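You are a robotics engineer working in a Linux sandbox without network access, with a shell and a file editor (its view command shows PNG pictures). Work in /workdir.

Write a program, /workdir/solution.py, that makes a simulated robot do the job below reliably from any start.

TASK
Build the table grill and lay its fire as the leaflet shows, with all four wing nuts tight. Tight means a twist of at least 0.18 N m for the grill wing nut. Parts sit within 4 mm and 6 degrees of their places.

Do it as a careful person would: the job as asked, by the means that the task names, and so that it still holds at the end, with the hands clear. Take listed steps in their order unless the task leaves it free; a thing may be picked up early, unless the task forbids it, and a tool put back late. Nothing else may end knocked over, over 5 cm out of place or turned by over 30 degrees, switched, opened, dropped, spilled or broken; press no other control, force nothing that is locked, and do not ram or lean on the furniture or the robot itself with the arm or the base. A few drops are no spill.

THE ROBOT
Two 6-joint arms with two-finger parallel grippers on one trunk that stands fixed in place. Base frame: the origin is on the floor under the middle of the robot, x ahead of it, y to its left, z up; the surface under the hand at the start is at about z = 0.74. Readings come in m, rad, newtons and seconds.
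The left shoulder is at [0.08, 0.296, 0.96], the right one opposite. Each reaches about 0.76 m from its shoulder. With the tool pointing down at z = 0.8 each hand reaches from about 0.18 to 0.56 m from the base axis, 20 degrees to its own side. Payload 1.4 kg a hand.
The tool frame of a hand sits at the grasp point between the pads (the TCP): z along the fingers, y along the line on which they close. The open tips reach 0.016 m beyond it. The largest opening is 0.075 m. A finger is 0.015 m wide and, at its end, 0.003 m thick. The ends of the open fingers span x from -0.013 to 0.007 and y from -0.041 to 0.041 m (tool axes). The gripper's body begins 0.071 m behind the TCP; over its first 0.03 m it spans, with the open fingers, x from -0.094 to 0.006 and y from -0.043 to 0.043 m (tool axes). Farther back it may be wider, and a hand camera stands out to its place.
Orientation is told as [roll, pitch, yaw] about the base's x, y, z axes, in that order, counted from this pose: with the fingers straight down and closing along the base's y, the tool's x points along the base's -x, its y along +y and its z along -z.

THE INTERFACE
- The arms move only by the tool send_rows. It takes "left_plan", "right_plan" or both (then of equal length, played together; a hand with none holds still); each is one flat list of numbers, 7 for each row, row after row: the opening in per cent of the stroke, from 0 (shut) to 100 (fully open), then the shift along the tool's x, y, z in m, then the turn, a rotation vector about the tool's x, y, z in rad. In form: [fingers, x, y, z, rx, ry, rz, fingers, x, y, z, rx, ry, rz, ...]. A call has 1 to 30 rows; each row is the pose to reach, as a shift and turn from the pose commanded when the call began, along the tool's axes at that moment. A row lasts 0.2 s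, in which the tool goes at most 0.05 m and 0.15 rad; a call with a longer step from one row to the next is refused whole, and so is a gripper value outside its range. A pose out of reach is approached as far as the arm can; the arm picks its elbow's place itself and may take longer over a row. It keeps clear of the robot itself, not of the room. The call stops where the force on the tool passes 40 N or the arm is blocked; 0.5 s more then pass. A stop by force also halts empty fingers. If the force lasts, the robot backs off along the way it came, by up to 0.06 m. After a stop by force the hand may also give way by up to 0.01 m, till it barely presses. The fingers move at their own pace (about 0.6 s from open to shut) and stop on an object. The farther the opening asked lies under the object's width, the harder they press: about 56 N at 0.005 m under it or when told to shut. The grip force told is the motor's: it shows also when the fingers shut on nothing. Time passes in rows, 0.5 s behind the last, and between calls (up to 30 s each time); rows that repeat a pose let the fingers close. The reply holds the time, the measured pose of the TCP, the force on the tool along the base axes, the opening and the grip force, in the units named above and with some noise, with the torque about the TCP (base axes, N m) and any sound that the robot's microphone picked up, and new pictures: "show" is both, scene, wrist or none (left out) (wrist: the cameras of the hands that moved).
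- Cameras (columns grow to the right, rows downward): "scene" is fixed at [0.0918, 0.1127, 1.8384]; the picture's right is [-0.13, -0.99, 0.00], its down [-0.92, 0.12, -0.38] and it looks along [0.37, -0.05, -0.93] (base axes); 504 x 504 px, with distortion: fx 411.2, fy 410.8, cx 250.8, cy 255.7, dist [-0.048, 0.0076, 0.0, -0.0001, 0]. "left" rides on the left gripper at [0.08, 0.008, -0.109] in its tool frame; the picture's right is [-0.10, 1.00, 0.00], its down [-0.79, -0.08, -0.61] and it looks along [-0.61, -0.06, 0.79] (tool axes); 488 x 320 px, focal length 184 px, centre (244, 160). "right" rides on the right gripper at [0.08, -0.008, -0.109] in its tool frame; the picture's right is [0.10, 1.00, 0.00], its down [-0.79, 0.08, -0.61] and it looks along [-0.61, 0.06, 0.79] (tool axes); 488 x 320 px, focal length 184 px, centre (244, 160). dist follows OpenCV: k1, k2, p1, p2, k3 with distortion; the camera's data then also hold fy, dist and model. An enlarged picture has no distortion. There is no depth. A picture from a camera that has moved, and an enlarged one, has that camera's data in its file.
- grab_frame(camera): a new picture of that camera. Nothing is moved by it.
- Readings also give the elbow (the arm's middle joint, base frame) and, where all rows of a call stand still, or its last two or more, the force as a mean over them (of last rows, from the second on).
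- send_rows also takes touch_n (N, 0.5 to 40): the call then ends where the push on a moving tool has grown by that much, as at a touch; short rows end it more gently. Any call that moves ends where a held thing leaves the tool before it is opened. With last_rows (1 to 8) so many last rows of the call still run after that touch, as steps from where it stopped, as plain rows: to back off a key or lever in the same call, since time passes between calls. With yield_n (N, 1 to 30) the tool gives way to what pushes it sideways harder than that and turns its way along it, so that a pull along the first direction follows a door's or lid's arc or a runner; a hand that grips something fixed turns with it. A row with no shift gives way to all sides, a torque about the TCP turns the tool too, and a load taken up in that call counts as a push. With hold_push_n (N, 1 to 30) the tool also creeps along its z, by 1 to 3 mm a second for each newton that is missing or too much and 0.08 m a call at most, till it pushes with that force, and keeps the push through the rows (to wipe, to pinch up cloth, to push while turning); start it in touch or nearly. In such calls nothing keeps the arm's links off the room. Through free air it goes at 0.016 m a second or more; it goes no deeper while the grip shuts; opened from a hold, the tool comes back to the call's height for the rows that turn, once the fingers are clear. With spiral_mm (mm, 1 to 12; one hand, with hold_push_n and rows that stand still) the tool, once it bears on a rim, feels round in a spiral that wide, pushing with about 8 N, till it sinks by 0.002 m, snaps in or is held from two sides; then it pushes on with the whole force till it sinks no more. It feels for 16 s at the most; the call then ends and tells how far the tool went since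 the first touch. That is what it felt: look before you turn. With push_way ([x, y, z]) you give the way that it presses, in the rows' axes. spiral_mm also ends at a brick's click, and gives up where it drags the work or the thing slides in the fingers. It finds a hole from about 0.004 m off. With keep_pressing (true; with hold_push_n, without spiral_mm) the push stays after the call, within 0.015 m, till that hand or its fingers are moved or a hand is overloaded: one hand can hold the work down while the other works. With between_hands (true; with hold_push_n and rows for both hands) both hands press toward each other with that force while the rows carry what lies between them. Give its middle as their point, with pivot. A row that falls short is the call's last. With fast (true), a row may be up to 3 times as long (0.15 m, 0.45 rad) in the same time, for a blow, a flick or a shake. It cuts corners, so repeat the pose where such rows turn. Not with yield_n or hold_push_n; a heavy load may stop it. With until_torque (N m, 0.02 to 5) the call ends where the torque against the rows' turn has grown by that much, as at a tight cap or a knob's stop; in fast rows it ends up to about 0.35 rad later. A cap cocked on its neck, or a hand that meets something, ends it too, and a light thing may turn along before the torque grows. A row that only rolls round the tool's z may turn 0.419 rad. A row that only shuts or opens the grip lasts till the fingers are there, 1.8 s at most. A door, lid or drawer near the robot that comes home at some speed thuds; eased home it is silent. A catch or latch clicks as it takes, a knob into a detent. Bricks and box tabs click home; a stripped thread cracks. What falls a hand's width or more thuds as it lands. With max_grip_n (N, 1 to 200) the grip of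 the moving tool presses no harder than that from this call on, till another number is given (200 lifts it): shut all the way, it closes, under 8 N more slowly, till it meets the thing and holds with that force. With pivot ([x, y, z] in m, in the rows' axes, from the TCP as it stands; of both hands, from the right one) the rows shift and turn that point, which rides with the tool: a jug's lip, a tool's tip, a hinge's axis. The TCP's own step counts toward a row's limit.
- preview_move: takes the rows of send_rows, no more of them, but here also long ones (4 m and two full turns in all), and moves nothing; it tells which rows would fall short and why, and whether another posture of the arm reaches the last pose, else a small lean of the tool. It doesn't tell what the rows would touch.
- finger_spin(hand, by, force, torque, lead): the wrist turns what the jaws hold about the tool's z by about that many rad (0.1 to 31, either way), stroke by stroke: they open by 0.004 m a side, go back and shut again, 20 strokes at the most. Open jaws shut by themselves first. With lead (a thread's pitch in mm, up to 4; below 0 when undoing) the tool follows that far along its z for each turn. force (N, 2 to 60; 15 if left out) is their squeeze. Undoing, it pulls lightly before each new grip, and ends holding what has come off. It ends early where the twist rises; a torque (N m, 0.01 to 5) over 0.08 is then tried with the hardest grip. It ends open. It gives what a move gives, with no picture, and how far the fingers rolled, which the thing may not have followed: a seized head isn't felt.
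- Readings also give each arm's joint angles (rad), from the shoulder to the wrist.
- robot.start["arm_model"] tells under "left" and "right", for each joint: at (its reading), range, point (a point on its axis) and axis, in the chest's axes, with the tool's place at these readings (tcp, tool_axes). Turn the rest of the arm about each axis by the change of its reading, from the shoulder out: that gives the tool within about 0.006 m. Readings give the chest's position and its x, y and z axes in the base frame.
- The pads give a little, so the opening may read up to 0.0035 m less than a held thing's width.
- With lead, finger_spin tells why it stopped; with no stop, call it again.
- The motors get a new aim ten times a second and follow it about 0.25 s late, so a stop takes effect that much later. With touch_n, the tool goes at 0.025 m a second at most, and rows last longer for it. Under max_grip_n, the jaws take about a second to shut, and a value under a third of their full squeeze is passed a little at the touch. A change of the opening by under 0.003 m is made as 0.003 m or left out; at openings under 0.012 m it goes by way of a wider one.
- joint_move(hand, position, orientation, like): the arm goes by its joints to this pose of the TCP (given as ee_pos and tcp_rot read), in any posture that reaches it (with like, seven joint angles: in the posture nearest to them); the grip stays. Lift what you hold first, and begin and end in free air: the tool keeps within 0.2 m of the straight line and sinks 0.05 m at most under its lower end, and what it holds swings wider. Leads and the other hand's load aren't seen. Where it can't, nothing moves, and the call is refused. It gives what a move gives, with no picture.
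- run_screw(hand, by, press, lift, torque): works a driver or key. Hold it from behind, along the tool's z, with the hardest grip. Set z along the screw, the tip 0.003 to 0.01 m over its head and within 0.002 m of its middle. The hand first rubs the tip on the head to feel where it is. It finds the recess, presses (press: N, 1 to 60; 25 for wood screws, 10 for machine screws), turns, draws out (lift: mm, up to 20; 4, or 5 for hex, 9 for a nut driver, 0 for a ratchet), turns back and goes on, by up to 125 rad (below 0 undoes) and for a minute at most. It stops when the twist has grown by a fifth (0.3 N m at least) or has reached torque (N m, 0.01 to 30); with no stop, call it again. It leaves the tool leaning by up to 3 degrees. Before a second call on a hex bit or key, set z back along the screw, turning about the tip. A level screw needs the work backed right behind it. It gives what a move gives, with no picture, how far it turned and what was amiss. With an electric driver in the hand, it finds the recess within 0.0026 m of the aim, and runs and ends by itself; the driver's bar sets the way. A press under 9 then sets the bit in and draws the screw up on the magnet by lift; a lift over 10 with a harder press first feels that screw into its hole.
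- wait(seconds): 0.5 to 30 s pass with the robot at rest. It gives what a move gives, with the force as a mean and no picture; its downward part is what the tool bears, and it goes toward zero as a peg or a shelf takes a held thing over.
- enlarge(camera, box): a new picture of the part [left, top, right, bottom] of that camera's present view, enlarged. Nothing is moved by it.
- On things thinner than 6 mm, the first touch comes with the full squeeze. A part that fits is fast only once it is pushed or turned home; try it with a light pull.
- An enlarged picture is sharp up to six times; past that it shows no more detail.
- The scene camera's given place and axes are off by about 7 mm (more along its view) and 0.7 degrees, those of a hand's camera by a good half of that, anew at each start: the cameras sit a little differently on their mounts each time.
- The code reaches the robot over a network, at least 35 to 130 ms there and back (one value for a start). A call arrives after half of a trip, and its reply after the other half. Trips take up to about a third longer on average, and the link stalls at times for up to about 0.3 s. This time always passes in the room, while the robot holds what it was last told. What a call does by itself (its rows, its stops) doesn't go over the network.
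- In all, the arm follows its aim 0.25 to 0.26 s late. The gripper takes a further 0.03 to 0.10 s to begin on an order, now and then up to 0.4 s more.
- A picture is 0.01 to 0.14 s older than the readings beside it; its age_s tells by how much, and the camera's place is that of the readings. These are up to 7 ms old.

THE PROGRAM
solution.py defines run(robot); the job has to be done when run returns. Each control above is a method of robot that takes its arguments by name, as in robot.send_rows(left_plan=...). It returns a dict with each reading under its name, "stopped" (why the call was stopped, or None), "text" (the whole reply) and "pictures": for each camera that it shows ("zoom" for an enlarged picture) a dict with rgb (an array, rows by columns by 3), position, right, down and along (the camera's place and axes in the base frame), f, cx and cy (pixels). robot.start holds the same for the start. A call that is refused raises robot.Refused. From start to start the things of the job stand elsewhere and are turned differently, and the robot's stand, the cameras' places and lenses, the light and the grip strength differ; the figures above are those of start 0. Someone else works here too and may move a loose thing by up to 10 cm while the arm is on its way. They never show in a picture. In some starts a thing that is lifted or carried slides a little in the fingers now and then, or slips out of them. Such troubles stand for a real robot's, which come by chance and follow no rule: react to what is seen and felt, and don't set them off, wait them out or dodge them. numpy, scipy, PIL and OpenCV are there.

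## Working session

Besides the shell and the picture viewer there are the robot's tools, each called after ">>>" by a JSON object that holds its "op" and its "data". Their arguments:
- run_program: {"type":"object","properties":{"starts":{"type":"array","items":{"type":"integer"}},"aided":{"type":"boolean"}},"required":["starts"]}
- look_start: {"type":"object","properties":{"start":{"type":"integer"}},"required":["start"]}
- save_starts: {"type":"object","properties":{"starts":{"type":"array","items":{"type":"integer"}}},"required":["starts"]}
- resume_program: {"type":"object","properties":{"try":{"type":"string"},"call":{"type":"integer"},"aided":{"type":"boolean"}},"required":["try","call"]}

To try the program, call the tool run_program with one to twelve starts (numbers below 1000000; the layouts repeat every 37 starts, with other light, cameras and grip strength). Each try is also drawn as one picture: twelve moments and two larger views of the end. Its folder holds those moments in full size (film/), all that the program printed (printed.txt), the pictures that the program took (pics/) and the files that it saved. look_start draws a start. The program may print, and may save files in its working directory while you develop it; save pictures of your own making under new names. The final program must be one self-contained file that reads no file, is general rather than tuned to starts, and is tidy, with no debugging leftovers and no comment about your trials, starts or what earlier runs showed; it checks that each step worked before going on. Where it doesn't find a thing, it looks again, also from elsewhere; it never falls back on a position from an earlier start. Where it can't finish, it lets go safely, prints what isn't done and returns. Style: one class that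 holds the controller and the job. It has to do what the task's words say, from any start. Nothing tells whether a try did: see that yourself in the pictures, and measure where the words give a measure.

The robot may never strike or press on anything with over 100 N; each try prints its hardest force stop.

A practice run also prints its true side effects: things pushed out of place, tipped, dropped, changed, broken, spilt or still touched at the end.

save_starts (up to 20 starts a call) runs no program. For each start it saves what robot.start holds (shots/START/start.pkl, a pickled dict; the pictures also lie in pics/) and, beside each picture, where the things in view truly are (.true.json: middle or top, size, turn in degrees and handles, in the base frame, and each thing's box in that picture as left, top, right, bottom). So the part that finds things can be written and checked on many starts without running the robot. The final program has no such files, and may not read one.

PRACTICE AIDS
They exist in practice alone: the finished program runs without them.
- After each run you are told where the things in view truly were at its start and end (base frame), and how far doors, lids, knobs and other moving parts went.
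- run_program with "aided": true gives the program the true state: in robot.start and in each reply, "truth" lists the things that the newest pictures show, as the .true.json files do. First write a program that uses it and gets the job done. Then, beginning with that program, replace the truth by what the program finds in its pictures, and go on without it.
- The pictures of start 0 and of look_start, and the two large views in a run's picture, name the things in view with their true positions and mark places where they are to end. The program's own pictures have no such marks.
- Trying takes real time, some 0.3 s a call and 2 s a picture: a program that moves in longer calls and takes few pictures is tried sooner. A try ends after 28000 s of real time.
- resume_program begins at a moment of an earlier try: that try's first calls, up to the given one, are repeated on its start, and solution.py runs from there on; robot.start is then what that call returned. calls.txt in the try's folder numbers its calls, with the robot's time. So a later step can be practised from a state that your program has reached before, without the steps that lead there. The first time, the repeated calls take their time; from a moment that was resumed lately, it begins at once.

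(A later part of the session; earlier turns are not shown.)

```bash
cd /workdir; ls; wc -l src/*; cat mk.py
```

```text
__pycache__
cal0.pkl
cal2.pkl
cal4.pkl
cal5.pkl
closeups.py
cu.pkl
dev.py
dev2.py
geo.py
kin.py
lg.sh
lib.py
mk.py
mont.py
parfit.py
parts.py
pics
plan.pkl
runs
shots
solution.py
src
start0
t1.py
t10.py
t11.py
t12.py
t13.py
t14.py
t15.py
t16.py
t17.py
t18.py
t19.py
t2.py
t20.py
t21.py
t22.py
t23.py
t24.py
t3.py
t4.py
t5.py
t6.py
t7.py
t8.py
t9.py
v
viz.py
  189 src/1_geometry.py
  114 src/2_parts.py
  283 src/3_vision.py
  153 src/4_arm.py
  380 src/5_job.py
  130 src/6_find.py
  124 src/7_plan.py
  272 src/8_work.py
   93 src/dev_base.py
    5 src/dev_cal.py
    4 src/dev_show.py
   23 src/dev_x1.py
   19 src/dev_x2.py
    3 src/dev_x3.py
   20 src/dev_x4.py
   18 src/dev_x5.py
 1830 total
import sys,glob
# mk.py [dev tail] -> solution.py ; always writes lib.py (no tail) for offline use
src='\n\n'.join(open(f).read() for f in sorted(glob.glob('/workdir/src/[0-9]_*.py')))
open('/workdir/lib.py','w').write(src)
if len(sys.argv)>1:
    tail=''.join('\n\n'+open('/workdir/src/'+f+'.py').read() for f in sys.argv[1:] if f!='final')
    open('/workdir/solution.py','w').write(src+tail)
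```

```bash
cd /workdir; cat src/1_geometry.py src/2_parts.py
```

```text
"""Builds the table grill and lays its fire.

Every part has a small solid model. The cameras find the parts by fitting the models' edges, and one Kalman
filter holds the parts' poses together with the errors of the arms and the cameras. Each part is then taken
with a grip that is free of collisions at both ends, steered over its seat by sight, set in and checked.
"""
from functools import cache
from itertools import islice
from types import SimpleNamespace as Bag

import cv2
import numpy as np
from scipy.linalg import block_diag
from scipy.spatial import ConvexHull
from scipy.spatial.transform import Rotation

MM = 0.001
PI = np.pi
TABLE = 0.74
UP = np.array([0.0, 0.0, 1.0])


# ---------------------------------------------------------------- poses

def pose(position=(0, 0, 0), turn=(0, 0, 0)):
    """A 4x4 pose from a position and a rotation vector or matrix."""
    T = np.eye(4)
    turn = np.asarray(turn, float)
    T[:3, :3] = turn if turn.ndim == 2 else cv2.Rodrigues(turn)[0]
    T[:3, 3] = position
    return T


def flat(x, y, z, yaw=0.0):
    return pose((x, y, z), (0, 0, yaw))


def inv(T):
    return pose(-T[:3, :3].T @ T[:3, 3], T[:3, :3].T)


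def apply(T, points):
    return np.asarray(points, float) @ T[:3, :3].T + T[:3, 3]


def rotvec(T):
    return Rotation.from_matrix(T[:3, :3]).as_rotvec()


def step(v):
    """The pose of a shift and turn given as six numbers."""
    return pose(v[:3], v[3:])


def unstep(T):
    return np.r_[T[:3, 3], rotvec(T)]


def carry(T):
    """The 6x6 matrix that turns a small step of a frame at T into the same step of the outer frame."""
    R = T[:3, :3]
    return np.block([[R, np.cross(T[:3, 3], R.T).T], [np.zeros((3, 3)), R]])


def raised(T, height):
    return flat(0, 0, height) @ T


def yaw_of(T):
    return float(np.arctan2(T[1, 0], T[0, 0]))


def wrap(angle, period=2 * PI):
    return (angle + period / 2) % period - period / 2


def norm(v):
    return np.linalg.norm(v, axis=-1)


def spread_of(shift, turn):
    """Six standard deviations from shifts in mm and turns in mrad, each one number or three."""
    return np.r_[np.broadcast_to(shift, 3), np.broadcast_to(turn, 3)] * MM


# ---------------------------------------------------------------- solids

def prism(outline, low, high, axis=2):
    """Corners (mm) of a convex outline drawn out along an axis."""
    outline = np.asarray(outline, float)
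    return np.vstack([np.insert(outline, axis, end, axis=1) for end in (low, high)])


def block(x, y, z):
    """Corners of a box; a single number stands for the span from minus to plus that."""
    x, y, z = [(-s, s) if np.isscalar(s) else s for s in (x, y, z)]
    return prism([(a, b) for a in x for b in y], *z)


def ring(radius, centre=(0, 0), sides=16):
    angles = np.arange(sides) * 2 * PI / sides
    return np.c_[np.cos(angles), np.sin(angles)] * radius + centre


def mirrored(solids, *axes):
    for axis in axes:
        solids = solids + [s * np.where(np.arange(3) == axis, -1, 1) for s in solids]
    return solids


def walls(half_x, half_y, thick, z, centre=(0, 0)):
    """Four walls round a rectangle with these inner half sizes."""
    sides = mirrored([block((half_x, half_x + thick), half_y + thick, z)], 0)
    sides += mirrored([block(half_x, (half_y, half_y + thick), z)], 1)
    return [s + (*centre, 0) for s in sides]


def depth_in(planes, points):
    """How deep each point lies in a union of convex solids (negative outside)."""
    return -(np.tensordot(points, planes[..., :3], (1, 2)) + planes[..., 3]).max(2).min(1)


def shape(solids, holes=(), spacing=1.5):
    """Half-spaces, points along the real edges and inner points of a union of convex solids.

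    A hole is (x, y, z, radius): a circle drawn on a face that looks up.
    """
    faces, edges = [], []
    for corners in solids:
        hull = ConvexHull(corners * MM)
        faces.append(np.unique(hull.equations.round(7), axis=0))
        for i, neighbours in enumerate(hull.neighbors):
            for k, j in enumerate(neighbours):
                first, second = hull.equations[i, :3], hull.equations[j, :3]
                if i < j and first @ second < 0.9999:
                    edges.append((*hull.points[np.delete(hull.simplices[i], k)], first, second))
    most = max(len(f) for f in faces)
    planes = np.array([f[np.arange(most) % len(f)] for f in faces])
    solid_edges = len(edges)
    for x, y, z, radius in holes:
        rim = np.insert(ring(radius, (x, y)), 2, z, axis=1) * MM
        for a, b in zip(rim, np.roll(rim, 1, 0)):
            inward = np.array([x, y, z]) * MM - (a + b) / 2
            edges.append((a, b, UP, inward / norm(inward)))
    start, end, first, second = np.array(edges).transpose(1, 0, 2)
    length = norm(end - start)
    count = np.maximum(1, (length / (spacing * MM)).round()).astype(int)
    edge = np.repeat(np.arange(len(edges)), count)
    along = np.concatenate([(np.arange(n) + 0.5) / n for n in count])
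    points = start[edge] + along[:, None] * (end - start)[edge]
    tangent, first, second = ((end - start) / length[:, None])[edge], first[edge], second[edge]
    # Where solids adjoin, an edge that has matter on half or all of its round is a seam.
    side = np.cross(tangent, first)
    filled = sum(depth_in(planes, points + 0.0002 * (np.cos(a) * first + np.sin(a) * side)) > 0
                 for a in (np.arange(8) + 0.5) * PI / 4)
    soft = (first * second).sum(1) > 0.8
    alone = depth_in(planes, points + 0.0002 * (first + second)) < 0
    keep = (edge >= solid_edges) | (alone & (soft | (filled != 4)))
    corners = np.vstack(solids) * MM
    low, high = corners.min(0), corners.max(0)
    inner = np.random.default_rng(0).uniform(low, high, (3000, 3))
    inner = inner[depth_in(planes, inner) > 0]
    cloud = points[np.unique((points / 0.003).round(), axis=0, return_index=True)[1]]
    return Bag(planes=planes, points=points[keep], tangent=tangent[keep], first=first[keep], second=second[keep],
               soft=soft[keep], span=(length / count)[edge][keep], low=low, high=high, cloud=cloud,
               solids=[s * MM for s in solids], box=block(*zip(low, high)), inner=inner[:40])


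def clearance(body, points, far=0.03):
    """How far the nearest of the points (in the body's frame) lies outside the body, at most far."""
    near = points[((points > body.low - far) & (points < body.high + far)).all(1)]
    return min(far, -depth_in(body.planes, near).max()) if len(near) else far


def hidden(body, eye, points, margin=-0.00015):
    """Which points the body, grown by the margin, hides from the eye (all in its frame)."""
    rays = (points - eye).astype(np.float32)
    result = np.zeros(len(points), bool)
    with np.errstate(divide="ignore", invalid="ignore"):
        ends = np.sort([(body.low - 0.004 - eye) / rays, (body.high + 0.004 - eye) / rays], axis=0)
        near = np.flatnonzero(ends[0].max(1) < np.minimum(ends[1].min(1), 1))
        if not len(near):
            return result
        rate = np.tensordot(body.planes[..., :3].astype(np.float32), rays[near], (2, 1))
        meet = (margin - body.planes[..., 3] - body.planes[..., :3] @ eye)[..., None].astype(np.float32) / rate
    enter = np.where(rate < 0, meet, 0).max(1)
    leave = np.where(rate >= 0, meet, 1).min(1)
    result[near] = (enter < np.minimum(leave, 1)).any(0)
    return result
# ---------------------------------------------------------------- the parts (mm, origin at the middle of the foot)

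CORNERS = [(100, 55), (100, -55), (-100, 55), (-100, -55)]
PLATE = ([block(120, 75, (2, 6))] + walls(76.8, 41.8, 2.4, (6, 10.2))
         + mirrored(walls(8.6, 8.6, 2.7, (6, 24), CORNERS[0]), 0, 1))
PAN_RIMS = [[(70 + r, 0), *ring(r, (70, 35), 12)[:4], (0, 35 + r)] for r in (5, 3.5)]
PAN = [block(73.5, 38.5, (0, 2))] + mirrored(
    [prism([rim[k + i] for rim in PAN_RIMS for i in (0, 1)], 0, 16) for k in range(5)], 0, 1)
LEG = [block(8, 8, (0, 62)), np.r_[prism(ring(3), 62, 89), prism(ring(2), 89, 90)]]
STUD_TIP = (0, 0, 0.088)
POCKETS = mirrored([block((31.5, 34.5), (50, 54), (20, 45)), block((55.5, 58.5), (50, 54), (20, 45)),
                    block((31.5, 58.5), (54, 57), (20, 45))], 0)
BOWL = (walls(82, 47, 3, (0, 45)) + mirrored([block(82, (39, 47), (0, 3))], 1)
        + mirrored([block((85, 115), 68, (42, 45))], 0) + POCKETS)
HANDLE = [block(11, 70, (0, 14))]
NUT = [prism(ring(8), 0, 10)] + mirrored([prism([(5, 1), (8, 1), (17, 8), (17, 18), (9, 18), (5, 10)], -2, 2, 1)], 0)
GRATE = (mirrored([block((76, 80), 45.5, (0, 5))], 0) + mirrored([block(76, (41.5, 45.5), (0, 5))], 1)
         + [block(76, (y - 3.4, y + 3.4), (0, 5)) for y in range(-33, 34, 11)]
         + mirrored([block((x - 1.25, x + 1.25), (12, 28.4), (5, 15)) for x in (17.2, 34.8, 69.5)], 0, 1))
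LOG = [prism(ring(16, (0, 13.86), 6), -25, 25, 1)]
LIGHTER = [np.r_[prism(ring(9, sides=24), 2.4, 27.6), prism(ring(8, sides=24), 0, 30)]]
RACK = ([prism(ring(1.5, (k * 9.8, 6.3), 12), -49.5, 49.5, 1) for k in range(-8, 9)]
        + mirrored([block(80, (42.4, 45.6), (0, 4.6))], 1)
        + mirrored([prism(ring(2.5, (68.4, 34.3), 12), -19, 19, 1)], 0)
        + mirrored([prism(ring(2.5, (68.4, 22), 12), 6.3, 31.3)], 0, 1))
SHIELD = ([prism([(s * x, z) for s in (1, -1) for x, z in ((70, 20), (70, 62), (55, 78))], -1.5, 1.5, 1)]
          + mirrored([block((35, 55), 1.5, (0, 20))], 0))
LEG_STAND = [block(88, 17.5, (0, 24))]
SHIELD_STAND = [block(65, 17.5, (0, 24))]
LEAFLET = [prism([(15 * k + x, 25.6 * k + z) for k in (strip, strip + 1) for x, z in ((0, 2), (3, 0))], -209, 209, 1)
           for strip in range(10)]
TRUNK = [block((60, 166), 430, (z, z + 12)) for z in range(800, 872, 12)]

# Colours as log(R/G), log(G/B), log(G), less those of the table top: the mean, then the scatter.
STEEL = (-0.17, -0.22, 0.7), (0.1, 0.14, 0.8)
IRON = (-0.15, -0.25, -0.8), (0.12, 0.16, 0.7)
PAPER = (-0.14, -0.14, 0.6), (0.1, 0.14, 0.8)
RED = (0.6, -0.18, -0.5), (0.25, 0.2, 1.0)
BEECH = (0.09, 0.16, 0.1), (0.09, 0.14, 0.7)
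WOOL = (0.0, 0.22, 0.2), (0.08, 0.14, 0.7)
BRASS = (0.15, 0.7, -0.3), (0.2, 0.35, 1.2)


def kind(solids, colour, period=PI, holes=(), spacing=1.5, bars=None, load=None, play=1.2, push=9, squeeze=200, **more):
    """A kind of thing; it looks the same when turned by the period about its z. A stand is known by its load.

    Bars is a box that holds a row of like edges, which count less since one is easily taken for the next.
    """
    body = looks = shape(solids, holes, spacing)
    if bars is not None:
        body.span[((body.points > bars.min(0) * MM) & (body.points < bars.max(0) * MM)).all(1)] *= 0.15
    if load:
        loaded = [solid + place for place in load[2] for solid in load[1]]
        looks, inner = shape(solids + loaded), shape(loaded).inner
        looks.inner = inner[inner[:, 2] > body.high[2]]
    return Bag(body=body, looks=looks, colour=np.array(colour), period=period, load=load, play=play, push=push,
               squeeze=squeeze, **more)


# Seats are places on the foot plate. Lead is how far over its seat a part first meets what guides it.
# A grip is the point between the pads, the angle of the line they close on, the width there and a cost.
KINDS = {
    "trunk": kind(TRUNK, IRON, spacing=8),
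    "plate": kind(PLATE, STEEL),
    "leaflet": kind(LEAFLET, PAPER, 2 * PI, spacing=4),
    "leg stand": kind(LEG_STAND, IRON, load=("leg", LEG, [(x, 0, 4) for x in (-66, -22, 22, 66)])),
    "shield stand": kind(SHIELD_STAND, IRON, load=("shield", SHIELD, [(0, 0, 4)])),
    "pan": kind(PAN, STEEL, seats=[(0, 0, 6)], lead=4.2,
                grips=[(x, y, 12, PI / 2, 1.5, abs(x) / 60) for x in (0, 30, -30, 55, -55) for y in (39.25, -39.25)]
                + [(x, 0, 12, 0, 1.5, 1) for x in (74.25, -74.25)]),
    "leg": kind(LEG, IRON, PI / 2, seats=[(*corner, 6) for corner in CORNERS], lead=18, play=0.6,
                grips=[(0, 0, z, angle, 16, abs(z - 44) / 40) for angle in (0, PI / 2) for z in (44, 53)]),
    "bowl": kind(BOWL, RED, 2 * PI, [(*corner, 45, 4) for corner in CORNERS], seats=[(0, 0, 26)], lead=28, push=20,
                 grips=[(x, y, 28, PI / 2, 3, abs(x) / 30) for x in (0, 18, -18, 40, -40, 65, -65)
                        for y in (48.5, -48.5)]),
    "handle": kind(HANDLE, BEECH, PI, [(0, y, 14, 3.8) for y in (55, -55)], seats=[(100, 0, 71), (-100, 0, 71)],
                   lead=25, play=0.9, grips=[(0, y, 9, 0, 22, abs(y) / 40) for y in (0, 22, -22)]),
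    "nut": kind(NUT, BRASS, PI, [(0, 0, 10, 3.3)], 1.0, seats=[(*corner, 85) for corner in CORNERS], lead=11, play=0.6,
                grips=[(0, 0, 8, PI / 2, 16, 0), (0, 0, 12, 0, 34, 0.8)]),
    "grate": kind(GRATE, IRON, bars=block(75, 43, (-1, 5.1)), seats=[(0, 0, 29)], lead=42, play=0.9, push=6,
                  grips=[(0, y, 12.3, 0, 36.9, 0) for y in (18, -18)]),
    "log": kind(LOG, IRON, seats=[(x, 0, 34) for x in (0, 52, -52)], lead=10, squeeze=25, grips=[(0, 0, 15, PI / 2, 50, 0), (0, 0, 13, 0, 32, 2)]),
    "lighter": kind(LIGHTER, WOOL, PI / 12, spacing=1.0, seats=[(26, 0, 34), (-26, 0, 34)], lead=20, squeeze=20,
                    grips=[(0, 0, 24, angle, 18, 0) for angle in np.arange(12) * PI / 12]),
    "rack": kind(RACK, STEEL, seats=[(0, 0, 66.2)], lead=5,
                 grips=[(x, y, 18, *way) for x in (68.4, -68.4)
                        for y, *way in ((0, PI / 2, 49, 0), (22, 0, 5, 0.5), (-22, 0, 5, 0.5))]),
    "shield": kind(SHIELD, IRON, seats=[(0, 52, 51)], lead=20, play=0.6,
                   grips=[(x, 0, 62, PI / 2, 3, abs(x) / 40) for x in (0, 25, -25, 48, -48)]),
}
ORDER = ["pan", "leg", "bowl", "handle", "nut", "grate", "log", "lighter", "rack", "shield"]
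THREAD = 0.006  # how far over its seat a nut meets the thread, whose pitch is 1 mm
TURNS = 38  # rad from there till it is tight
NUT_GRIP = (0, 0, 0.0105)
TIGHT = 0.38  # N m as read, with the wrist's friction


@cache
def rests_of(name):
    """The different poses in which a kind of part can lie on the table, the upright one first."""
    body = KINDS[name].body
    centre = body.cloud.mean(0)
    hull = ConvexHull(np.vstack(body.solids))
    ways = np.random.default_rng(0).normal(size=(2000, 3))
    depths = -(hull.equations[:, :3] @ centre + hull.equations[:, 3])
    shares = np.bincount((ways @ hull.equations[:, :3].T / depths).argmax(1), minlength=len(depths)) / len(ways)
    found = {}
    for face, depth, share in zip(hull.equations, depths, shares):
        found.setdefault(round(depth / 0.001), [0, face, depth])[0] += share
    rests = [] if name == "shield" else [np.eye(4)]
    for share, face, depth in sorted(found.values(), key=lambda rest: -rest[0])[:3]:
        if share > 0.12 and abs(depth - centre[2]) > 0.001:
            rests.append(pose(UP * depth, Rotation.align_vectors([-UP], [face[:3]])[0].as_matrix()) @ pose(-centre))
    return rests
```

```bash
cd /workdir; cat src/3_vision.py src/4_arm.py
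```

```text
# ---------------------------------------------------------------- fitting a model to a picture

PITCH = 0.5  # pixels between the samples across an edge
SEEN = 0.5  # the score from which a fit is believed


def view_of(tiles):
    """One view from enlarged pictures of a camera that stood still, with its lens and its told pose."""
    f = max(tile["f"] for tile in tiles)
    boxes = np.array([(np.array([(0, 0), t["rgb"].shape[1::-1]]) - (t["cx"], t["cy"])) * f / t["f"] for t in tiles])
    corner = boxes[:, 0].min(0)
    size = (boxes[:, 1].max(0) - corner).round().astype(int)
    rgb = np.zeros((size[1], size[0], 3), np.uint8)
    for tile, box in zip(tiles, boxes):
        scale = f / tile["f"]
        move = np.c_[np.eye(2) * scale, box[0] - corner + (scale - 1) / 2]
        cv2.warpAffine(tile["rgb"], move, size.tolist(), rgb, cv2.INTER_LINEAR, cv2.BORDER_TRANSPARENT)
    return Bag(rgb=cv2.GaussianBlur(rgb.astype(np.float32), (0, 0), 0.7), f=f, size=size, centre=-corner - 0.5,
               told=told_pose(tiles[0]), faint=0.035)


def told_pose(picture):
    axes = Rotation.from_matrix(np.c_[picture["right"], picture["down"], picture["along"]])
    return pose(picture["position"], axes.as_matrix())


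def halved(view):
    rgb = cv2.pyrDown(view.rgb)
    return Bag(rgb=rgb, f=view.f / 2, size=np.array(rgb.shape[1::-1]), centre=view.centre / 2, faint=view.faint)


def project(view, points):
    """Pixels of points given in the camera's frame."""
    return view.centre + view.f * points[..., :2] / np.maximum(points[..., 2:], 1e-4)


def unscreened(points, screens):
    """Which points (camera frame) none of the screens, each (body, pose, margin), hides."""
    free = np.ones(len(points), bool)
    for body, place, margin in screens:
        back = inv(place)
        free[free] = ~hidden(body, back[:3, 3], apply(back, points[free]), margin)
    return free


def visible_edges(view, body, T, screens=(), gap=4.0):
    """Edge points of a body at T (camera frame) that show, about gap pixels apart."""
    towards = inv(T)[:3, 3] - body.points
    front = [(towards * n).sum(1) > 0 for n in (body.first, body.second)]
    points = apply(T, body.points)
    pixels = project(view, points)
    run = project(view, points + body.tangent @ T[:3, :3].T * body.span[:, None]) - pixels
    keep = np.where(body.soft, front[0] != front[1], front[0] | front[1]) & (points[:, 2] > 0.02)
    index = np.flatnonzero(keep & ((pixels > 3) & (pixels < view.size - 4)).all(1))
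    index = index[np.diff(np.cumsum(norm(run[index])) // gap, prepend=-1) > 0]
    return index[unscreened(points[index], [(body, T, -0.00015), *screens])]


def edge_profiles(view, points, tangent, T, reach):
    """Edge strength across each edge point, and the pixels it moves for a step of T."""
    seen = apply(T, points)
    pixels = project(view, seen)
    along = project(view, seen + 1e-4 * tangent @ T[:3, :3].T) - pixels
    along /= norm(along)[:, None] + 1e-12
    across = along[:, ::-1] * (-1, 1)
    half = int(reach / PITCH) + 1
    offsets = np.arange(-half, half + 1) * PITCH
    colour = 0
    for shift in (-1.5, 0, 1.5):
        at = ((pixels + shift * along)[:, None] + offsets[:, None] * across[:, None]).astype(np.float32)
        colour = colour + cv2.remap(view.rgb, at, None, cv2.INTER_CUBIC, borderMode=cv2.BORDER_REPLICATE) / 3
    slope = (colour[:, 2:] - colour[:, :-2]) / (2 * PITCH)
    colour = cv2.blur(colour, (9, 1))[:, 1:-1] + 10
    level = norm(colour)
    shade = (slope * colour).sum(2) / level
    tint = np.maximum((slope ** 2).sum(2) - shade ** 2, 0)
    strength = np.sqrt(shade ** 2 + 9 * tint) / (cv2.dilate(level, np.ones((1, 13))) + 20)
    push = np.c_[across, -(across * seen[:, :2]).sum(1) / seen[:, 2]] * view.f / seen[:, 2:] @ T[:3, :3]
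    return strength / view.faint, np.c_[push, np.cross(points, push)]


def peaks_of(strength):
    """Offsets (pixels) and merits (0 to 1) of the edges along each profile."""
    before, here, after = strength[:, :-2], strength[:, 1:-1], strength[:, 2:]
    bend = np.minimum(before + after - 2 * here, -1e-9)
    offset = np.arange(here.shape[1]) - here.shape[1] // 2 + np.clip((before - after) / (2 * bend), -1, 1)
    return offset * PITCH, np.where((here >= before) & (here > after), here ** 2 / (here ** 2 + 1), 0)


def refine(peaks, slope, guess, widths):
    """Refine a step, in units of which 1 is likely, so that the edge points lie on edges."""
    offset, merit = peaks
    rows = np.arange(len(slope))
    for width in widths:
        fit = merit * np.exp(-0.5 * ((offset - (slope @ guess)[:, None]) / width) ** 2)
        best = fit.argmax(1)
        weight = fit[rows, best] * 0.15
        information = slope.T @ (slope * weight[:, None]) + np.eye(len(guess))
        guess = np.linalg.solve(information, slope.T @ (weight * offset[rows, best]))
    return guess, fit[rows, best], information


def coarse_step(view, points, tangent, T, spread):
    """Search the three ways in which the likely steps move the picture most."""
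    pick = np.linspace(0, len(points) - 1, min(len(points), 260)).astype(int)
    points, tangent = points[pick], tangent[pick]
    slope = edge_profiles(view, points, tangent, T, 1)[1] @ spread
    _, sizes, ways = np.linalg.svd(slope / np.sqrt(len(slope)), full_matrices=False)
    for _ in range(4):
        if np.prod(np.maximum(sizes[:3], 1)) > 300:
            view, sizes = halved(view), sizes / 2
    strength, slope = edge_profiles(view, points, tangent, T, min(4.5 * norm(sizes) + 4, 120))
    peaks, slope = peaks_of(strength), slope @ spread
    merit = cv2.GaussianBlur(cv2.dilate(peaks[1].astype(np.float32), np.ones((1, 5))), (0, 0), 2, sigmaY=1e-3)
    axes = [np.linspace(-3, 3, 2 * int(2.5 * s) + 1) if s > 0.4 else [0.0] for s in np.minimum(sizes[:3], 20)]
    grid = np.stack(np.meshgrid(*axes, indexing="ij"), -1).reshape(-1, 3)
    grid = (grid[norm(grid) <= 3.3] @ ways[:3]).astype(np.float32)
    scores = np.zeros(len(grid), np.float32)
    for row, move in zip(merit, (slope / PITCH).astype(np.float32)):
        scores += row.take((grid @ move + len(row) / 2).astype(np.int32), mode="clip")
    scores = scores / len(merit) - 0.004 * norm(grid) ** 2
    found = []
    for _ in range(min(8, len(grid))):
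        guess = grid[scores.argmax()]
        scores[norm((grid - guess) @ ways.T * sizes) < 2.5] = -1
        guess, fit, _ = refine(peaks, slope, guess, (3, 2.5, 2, 2, 1.5, 1.5, 1.2, 1.2))
        found.append((fit.mean() - 0.004 * guess @ guess, guess))
    return max(found, key=lambda pair: pair[0])[1]


def align(view, items, start, spread, screens=(), gap=4.0):
    """Move a frame (given in the camera's) till the edges of the items in it match the picture.

    Items are (body, pose in the frame); spread (6 x 6) maps unit normal numbers to likely steps of the frame.
    """
    T, moved = start, np.zeros(6)
    for widths in (None, (2.5, 2, 1.5, 1.5, 1.2, 1.2), (1.2, 1, 0.8, 0.8, 0.8)):
        points, tangent = [], []
        for i, (body, place) in enumerate(items):
            others = [(b, T @ p, -0.00015) for j, (b, p) in enumerate(items) if j != i]
            index = visible_edges(view, body, T @ place, [*others, *screens], gap)
            points.append(apply(place, body.points[index]))
            tangent.append(body.tangent[index] @ place[:3, :3].T)
        points, tangent = np.vstack(points), np.vstack(tangent)
        if len(points) < 12:
            return Bag(T=start, score=0.0, points=points[:0], fits=points[:0, 0], moved=moved * 0)
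        if widths is None:
            moved = coarse_step(view, points, tangent, T, spread)
        else:
            strength, slope = edge_profiles(view, points, tangent, T, 7)
            (offset, merit), slope = peaks_of(strength), slope @ spread
            moved, fits, information = refine((offset + (slope @ moved)[:, None], merit), slope, moved, widths)
        T = start @ step(spread @ moved)
    return Bag(T=T, score=float(fits.mean()), points=points, fits=fits, moved=moved, information=information)


# ---------------------------------------------------------------- finding things on the table

WORK_AREA = np.array([(0.13, -0.62), (0.80, 0.74)])
SWEEP = [(0.56, y) for y in (0.2, -0.05, -0.32)] + [(0.3, y) for y in (-0.35, -0.08, 0.2, 0.48)] + [(0.56, 0.48)]


def tint_of(rgb):
    level = np.log(np.maximum(rgb, 0) + 4)
    return np.stack([level[..., 0] - level[..., 1], level[..., 1] - level[..., 2], level[..., 1]], -1)


def layer(view, eye, picture, z, area, cell):
    """The picture as it falls on a level plane, with rows along x and columns along y."""
    lens = np.array([[view.f, 0, view.centre[0]], [0, view.f, view.centre[1]], [0, 0, 1]])
    plane = np.array([[0, cell, area[0, 0]], [cell, 0, area[0, 1]], [0, 0, z], [0, 0, 1]])
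    size = ((area[1] - area[0]) / cell).astype(int)[::-1]
    return cv2.warpPerspective(picture, lens @ inv(eye)[:3] @ plane, size.tolist(),
                               flags=cv2.INTER_LINEAR | cv2.WARP_INVERSE_MAP, borderValue=(np.nan,) * 3)


def table_tint(view, eye):
    tints = tint_of(layer(view, eye, view.rgb, TABLE, np.array([(0.25, -0.5), (0.65, 0.6)]), 0.004))
    tints = tints[np.isfinite(tints[..., 0])]
    return np.median(tints, 0) if len(tints) else np.zeros(3)


def likeness(tints, colour):
    """How well tints, less that of the table, agree with a colour (0 to 1)."""
    return np.nan_to_num(np.exp(-0.5 * (((tints - colour[0]) / colour[1]) ** 2).sum(-1))).astype(np.float32)


def edge_field(tints):
    """Edges as complex numbers: the angle is twice that of the edge, the size up to 1."""
    tints = tints * np.float32((2, 2, 1))
    slope = cv2.Sobel(tints, -1, 0, 1, scale=0.125) + 1j * cv2.Sobel(tints, -1, 1, 0, scale=0.125)
    slope = np.nan_to_num(slope)
    square, power = -(slope ** 2).sum(2), (abs(slope) ** 2).sum(2)
    real, imaginary, power = [cv2.GaussianBlur(m, (0, 0), 0.6) for m in (square.real, square.imag, power)]
    return ((real + 1j * imaginary) / (power + 0.06 ** 2)).astype(np.complex64)


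def outline(view, points):
    return cv2.convexHull(project(view, points).clip(-1e4, 1e4).astype(np.int32))


def covered(view, screens):
    """The pixels that the screens cover."""
    mask = np.zeros(view.rgb.shape[:2], np.uint8)
    for body, place, _ in screens:
        for corners in body.solids:
            seen = apply(place, corners)
            if seen[:, 2].min() > 0.01:
                cv2.fillConvexPoly(mask, outline(view, seen), 1)
    return cv2.dilate(mask, np.ones((5, 5))) > 0


def likely_spots(view, eye, name, rest, area, mask, count):
    """Poses at which a kind of thing, lying in its rest pose on the table, agrees best with the view."""
    body = KINDS[name].looks
    radius = norm(apply(rest, body.box)[:, :2]).max()
    cell = max(0.002, radius / 45)
    above = Bag(f=1000.0, centre=np.zeros(2) + 500, size=np.zeros(2) + 1000)
    index = visible_edges(above, body, pose((0, 0, 1), (PI, 0, 0)) @ rest, gap=2)
    index = index[abs(body.tangent[index] @ rest[2, :3]) < 0.3]
    index = np.random.default_rng(0).permutation(index)[:70]
    edges, tangent = apply(rest, body.points[index]), body.tangent[index] @ rest[:3, :3].T
    inner = apply(rest, body.inner[:24])
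    bounds = area + np.array([[-1], [1]]) * (radius + 2 * cell)
    pixels = cell * view.f / norm(eye[:3, 3] - (*area.mean(0), TABLE))
    tints = tint_of(cv2.GaussianBlur(view.rgb, (0, 0), 0.35 * pixels)) - table_tint(view, eye)
    tints[mask] = np.nan
    levels = [(points[:, 2] / (2 * cell)).round().astype(int) for points in (edges, inner)]
    fields = {k: edge_field(layer(view, eye, tints, TABLE + 2 * cell * k, bounds, cell)) for k in set(levels[0])}
    alike = likeness(tints, KINDS[name].colour)
    colours = {k: np.nan_to_num(layer(view, eye, alike, TABLE + 2 * cell * k, bounds, cell)) for k in set(levels[1])}
    rows, columns = ((area[1] - area[0]) / cell).astype(int)

    def window(picture, point):
        i, j = ((point[:2] + area[0] - bounds[0]) / cell).round().astype(int)
        return picture[i:i + rows, j:j + columns]

    period = KINDS[name].period if rest[2, 2] > 0.99 else 2 * PI
    yaws = np.linspace(-period / 2, period / 2, int(period * radius / (1.8 * cell)) + 1, endpoint=False)
    best, best_yaw = np.full((rows, columns), -1, np.float32), np.zeros((rows, columns), np.float32)
    for yaw in yaws[abs(yaws) < 0.6] if name == "leaflet" else yaws:
        turn = flat(0, 0, 0, yaw)
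        phases = np.exp(-2j * (np.arctan2(tangent[:, 1], tangent[:, 0]) + yaw)).astype(np.complex64)
        edge = sum(window(fields[k], p) * phase for k, p, phase in zip(levels[0], apply(turn, edges), phases)).real
        colour = sum(window(colours[k], p) for k, p in zip(levels[1], apply(turn, inner)))
        score = edge / len(edges) * (0.25 + colour / len(inner))
        best_yaw[score > best] = yaw
        best = np.maximum(best, score)
    spots, near = [], int(max(0.008, radius / 6) / cell)
    for _ in range(count):
        i, j = np.unravel_index(best.argmax(), best.shape)
        if best[i, j] > 0.08:
            spots.append(flat(*(area[0] + cell * np.array((i, j))), TABLE, best_yaw[i, j]) @ rest)
        best[max(i - near, 0):i + near + 1, max(j - near, 0):j + near + 1] = -1
    return spots


def contrast(view, eye, name, T, mask):
    """How much more the colour of a kind shows on its outline at T (camera frame) than round it."""
    this, wood = KINDS[name], table_tint(view, eye)
    corners = outline(view, apply(T, np.vstack(this.looks.solids)))[:, 0].astype(float)
    rim = np.vstack([corners + (np.roll(corners, 1, 0) - corners) * share for share in (0.25, 0.5, 0.75)])
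    outward = rim - corners.mean(0)
    rim += outward / (norm(outward)[:, None] + 1e-9) * (2 + 0.005 * view.f / T[2, 3])
    shares = []
    for pixels in (project(view, apply(T, this.looks.inner)), rim):
        u, v = pixels[((pixels >= 0) & (pixels < view.size - 1)).all(1)].round().astype(int).T
        alike = likeness(tint_of(view.rgb[v, u]) - wood, this.colour)[~mask[v, u]]
        shares.append(alike.sum() / max(len(alike), 0.7 * len(pixels)))
    return shares[0] - 0.7 * shares[1]


def recognise(view, eye, name, screens, area=WORK_AREA, rest=np.eye(4), count=6):
    """Merits and poses of the places where the view may show a kind of thing; screens are the known things."""
    mask, found = covered(view, screens), []
    spots = likely_spots(view, eye, name, rest, area, mask, count)
    if name == "bowl":
        spots = [spot @ flat(0, 0, 0, yaw) for spot in spots[:2] for yaw in (0, PI)]
    for spot in spots:
        spread = carry(inv(rest)) @ np.diag(spread_of((4, 4, 1.5), (5, 5, 50 if name == "plate" else 100)))
        fit = align(view, [(KINDS[name].looks, np.eye(4))], inv(eye) @ spot, spread, screens)
        found.append((fit.score * (0.5 + contrast(view, eye, name, fit.T, mask)), eye @ fit.T))
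    return sorted(found, key=lambda pair: -pair[0])
# ---------------------------------------------------------------- arm and hand

# Joint angles count from the posture with the upper arm upright and the fingers down.
AXES = np.eye(3)[[2, 1, 1, 1, 0, 2]]
LINKS = np.array([(20, 0, 41), (0, 0, 264), (245, 0, 60), (0, 0, -74), (0, 0, 0), (-44, 0, -166.3)]) * MM
LIMITS = np.array([(-2.58, -1.53, -1.05, -3.1, -1.53, -2.06), (2.58, 2.06, 1.48, -0.035, 1.53, 2.06)])
DOWN = pose(turn=(0, PI, 0))
FRICTION = np.array([5, 14, 10, 9, 11, 7.5]) * MM  # rad by which a moving joint trails its aim
LANDING = 0.0025  # rad by which that varies
# What the joint readings miss (rad): offset, sag for each N m, a slowly changing rest, and rattle.
JOINT_ERRORS = np.array([[30] * 6, [5, 5, 5, 20, 20, 20], [4.5] * 6, [0.8] * 6]) * MM
STROKE = 0.075
HOVER = 0.045
PAD = np.array([1.2, 0, 11]) * MM  # the point between the pads that grips, in the tool's frame
JAWS = PAD + np.array([(0, 20, 0), (0, -20, 0), (0, 0, -20)]) * MM

# Sections of a finger: z, back and front x, inner and outer distance from the pad's face.
SECTIONS = [[(x, y, z) for x in (back, 7) for y in (inner, outer)] for z, back, inner, outer in (
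    (16, -4, 0, 2.8), (-10.8, -25.7, 0, 7.7), (-45, -56.6, 3, 21), (-71, -94, 3, 28))]
FINGER = [np.array(a + b, float) for a, b in zip(SECTIONS, SECTIONS[1:])]
FINGERS = [shape([solid * (1, side, 1) for solid in FINGER], spacing=3) for side in (1, -1)]
PALM = shape([block((-94, 8), 44, (-135, -71)), block((-85, -3), 40, (-210, -135)),
              block((8, 104), 24, (-135, -94))], spacing=20)
HOUSING = shape([block((-94, 8), 44, (-135, -71))], spacing=20)
LIMB = shape([block((-50, 310), 42, 50)], spacing=50)


def finger_tip(side):
    """The end of a finger, of which only the outline is looked for."""
    body = shape([solid * (1, side, 1) for solid in FINGER[:2]], spacing=1)
    height = body.points[:, 2]
    keep = (height > -0.036) & ((abs(body.tangent[:, 2]) > 0.3) | (height > 0.0155))
    for field in ("points", "tangent", "first", "second", "soft", "span"):
        setattr(body, field, getattr(body, field)[keep])
    body.soft[:] = True
    return body


FINGER_TIPS = [finger_tip(1), finger_tip(-1)]


def finger_places(width):
    return [flat(0, side * width / 2, 0) for side in (1, -1)]


def chain(q):
    """The tool's pose and the joints' points and axes, from the arm's foot."""
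    T, points, axes = np.eye(4), [], []
    for angle, axis, link in zip(q, AXES, LINKS):
        points.append(T[:3, 3])
        axes.append(T[:3, :3] @ axis)
        T = T @ pose(turn=axis * angle) @ pose(link)
    return T @ DOWN, np.array(points), np.array(axes)


def joints_for(T):
    """Joint angles for one or many tool poses given from the arm's foot; not numbers where out of reach."""
    R = T[..., :3, :3] @ DOWN[:3, :3]
    x, y, z = np.moveaxis(T[..., :3, 3] - R @ LINKS[5], -1, 0)
    swing = np.arctan2(y, x)
    cos, sin = np.cos(swing)[..., None], np.sin(swing)[..., None]
    ahead, aside = cos * R[..., 0, :] + sin * R[..., 1, :], cos * R[..., 1, :] - sin * R[..., 0, :]
    pitch = np.arctan2(ahead[..., 2], R[..., 2, 2])
    out = np.hypot(x, y) - LINKS[0, 0] - LINKS[3, 2] * np.sin(pitch)
    up = z - LINKS[0, 2] - LINKS[3, 2] * np.cos(pitch)
    upper, fore = norm(LINKS[1:3])
    with np.errstate(invalid="ignore"):
        bend = np.arccos((out ** 2 + up ** 2 - upper ** 2 - fore ** 2) / (2 * upper * fore))
    shoulder = np.arctan2(out, up) - np.arctan2(fore * np.sin(bend), upper + fore * np.cos(bend))
    elbow = bend - np.arctan2(LINKS[2, 0], LINKS[2, 2])
    return np.stack([swing, shoulder, elbow, pitch - shoulder - elbow, -np.arcsin(aside[..., 2].clip(-1, 1)),
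                     np.arctan2(aside[..., 0], aside[..., 1])], -1)


def leeway(q):
    """How far one or many postures are from the nearest joint limit."""
    return np.nan_to_num(np.minimum(q - LIMITS[0], LIMITS[1] - q).min(-1), nan=-1)


def error_weights(q):
    """How much each of the joint errors counts in a posture; sag goes by the torque of the arm's weight."""
    tool, points, axes = chain(q)
    masses = [(1.2, points[1:3].mean(0)), (1.0, points[2:4].mean(0)), (0.4, points[4]), (0.35, points[5]),
              (0.7, apply(tool, (-0.03, 0, -0.09)))]
    weights = np.ones((4, 6))
    for j in range(6):
        moment = sum(mass * (centre - points[j]) for mass, centre in masses[max(j - 1, 0):])
        weights[1, j] = 9.8 * np.cross(UP, moment) @ axes[j]
    return weights


def tool_pose(position, yaw=0.0, tilt=0.0):
    """A tool pointing down, turned by the yaw, with the fingers tilted away from its camera's side."""
    return flat(*position, yaw) @ pose(turn=(0, -tilt, 0)) @ DOWN


@cache
def grips_of(name):
    """All tool poses that hold a kind of part (in its frame), with the widths and the costs."""
    grips = [(tool_pose(np.array(point) * MM, angle + side, tilt) @ pose(-PAD), width * MM, cost)
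             for *point, angle, width, cost in KINDS[name].grips
             for side in (PI / 2, -PI / 2) for tilt in np.radians(np.arange(-60, 61, 7.5))]
    return [np.array(column) for column in zip(*grips)]


def between(start, end, shares):
    """Poses on the straight way from one pose to another."""
    turn = rotvec(inv(start) @ end)
    return np.array([pose(start[:3, 3] + share * (end - start)[:3, 3], (start @ pose(turn=share * turn))[:3, :3])
                     for share in shares])


def row_lengths(postures, shift, turn):
    """How many rows of this shift and turn each step of a path takes."""
    tools = [chain(q)[0] for q in postures]
    steps = np.array([unstep(inv(a) @ b) for a, b in zip(tools, tools[1:])])
    return np.maximum(norm(steps[:, :3]) / shift, norm(steps[:, 3:]) / turn)


def resampled(postures, lengths, marks):
    """The postures at these marks along a path whose steps have the given lengths."""
    return np.array([np.interp(marks, np.r_[0, np.cumsum(lengths)], joint) for joint in np.transpose(postures)]).T


def fine(postures, size=0.08):
    """The same path in steps of at most this many rad."""
    lengths = abs(np.diff(postures, axis=0)).max(1) / size + 1e-9
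    marks = np.r_[0, np.cumsum(lengths)]
    return resampled(postures, lengths, np.union1d(marks, np.arange(0, marks[-1])))


def paced(postures, speed):
    """A posture for each row along a path, with a soft start and a soft end."""
    postures = fine(postures)
    lengths = row_lengths(postures, 0.04 * speed, 0.125 * speed) + 1e-9
    count = int(lengths.sum() + 2.5) if lengths.sum() > 0.33 else 1
    rows = np.arange(count)
    shares = np.cumsum(np.minimum(1, np.minimum((rows + 1) / 2, (count - rows) / 3)))
    return resampled(postures, lengths, shares / shares[-1] * lengths.sum())


def hand_clearance(tool, width, cloud, load=None, far=0.02):
    """How far the hand, with its load (body, pose in the tool), stays from the cloud and the table."""
    points = apply(inv(tool), cloud)
    points = points[norm(points) < 0.25]
    folded = np.c_[points[:, 0], abs(points[:, 1]) - width / 2, points[:, 2]]
    corners = [*(np.vstack(FINGERS[i].solids) + (0, side * width / 2, 0) for i, side in enumerate((1, -1))),
               *PALM.solids]
    room = min(clearance(FINGERS[0], folded, far), clearance(PALM, points, far + 0.004) - 0.004)
    if load:
        room = min(room, clearance(load[0], apply(inv(load[1]), points), far))
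        corners.append(apply(load[1], load[0].box))
    return min(room, apply(tool, np.vstack(corners))[:, 2].min() - TABLE)
```

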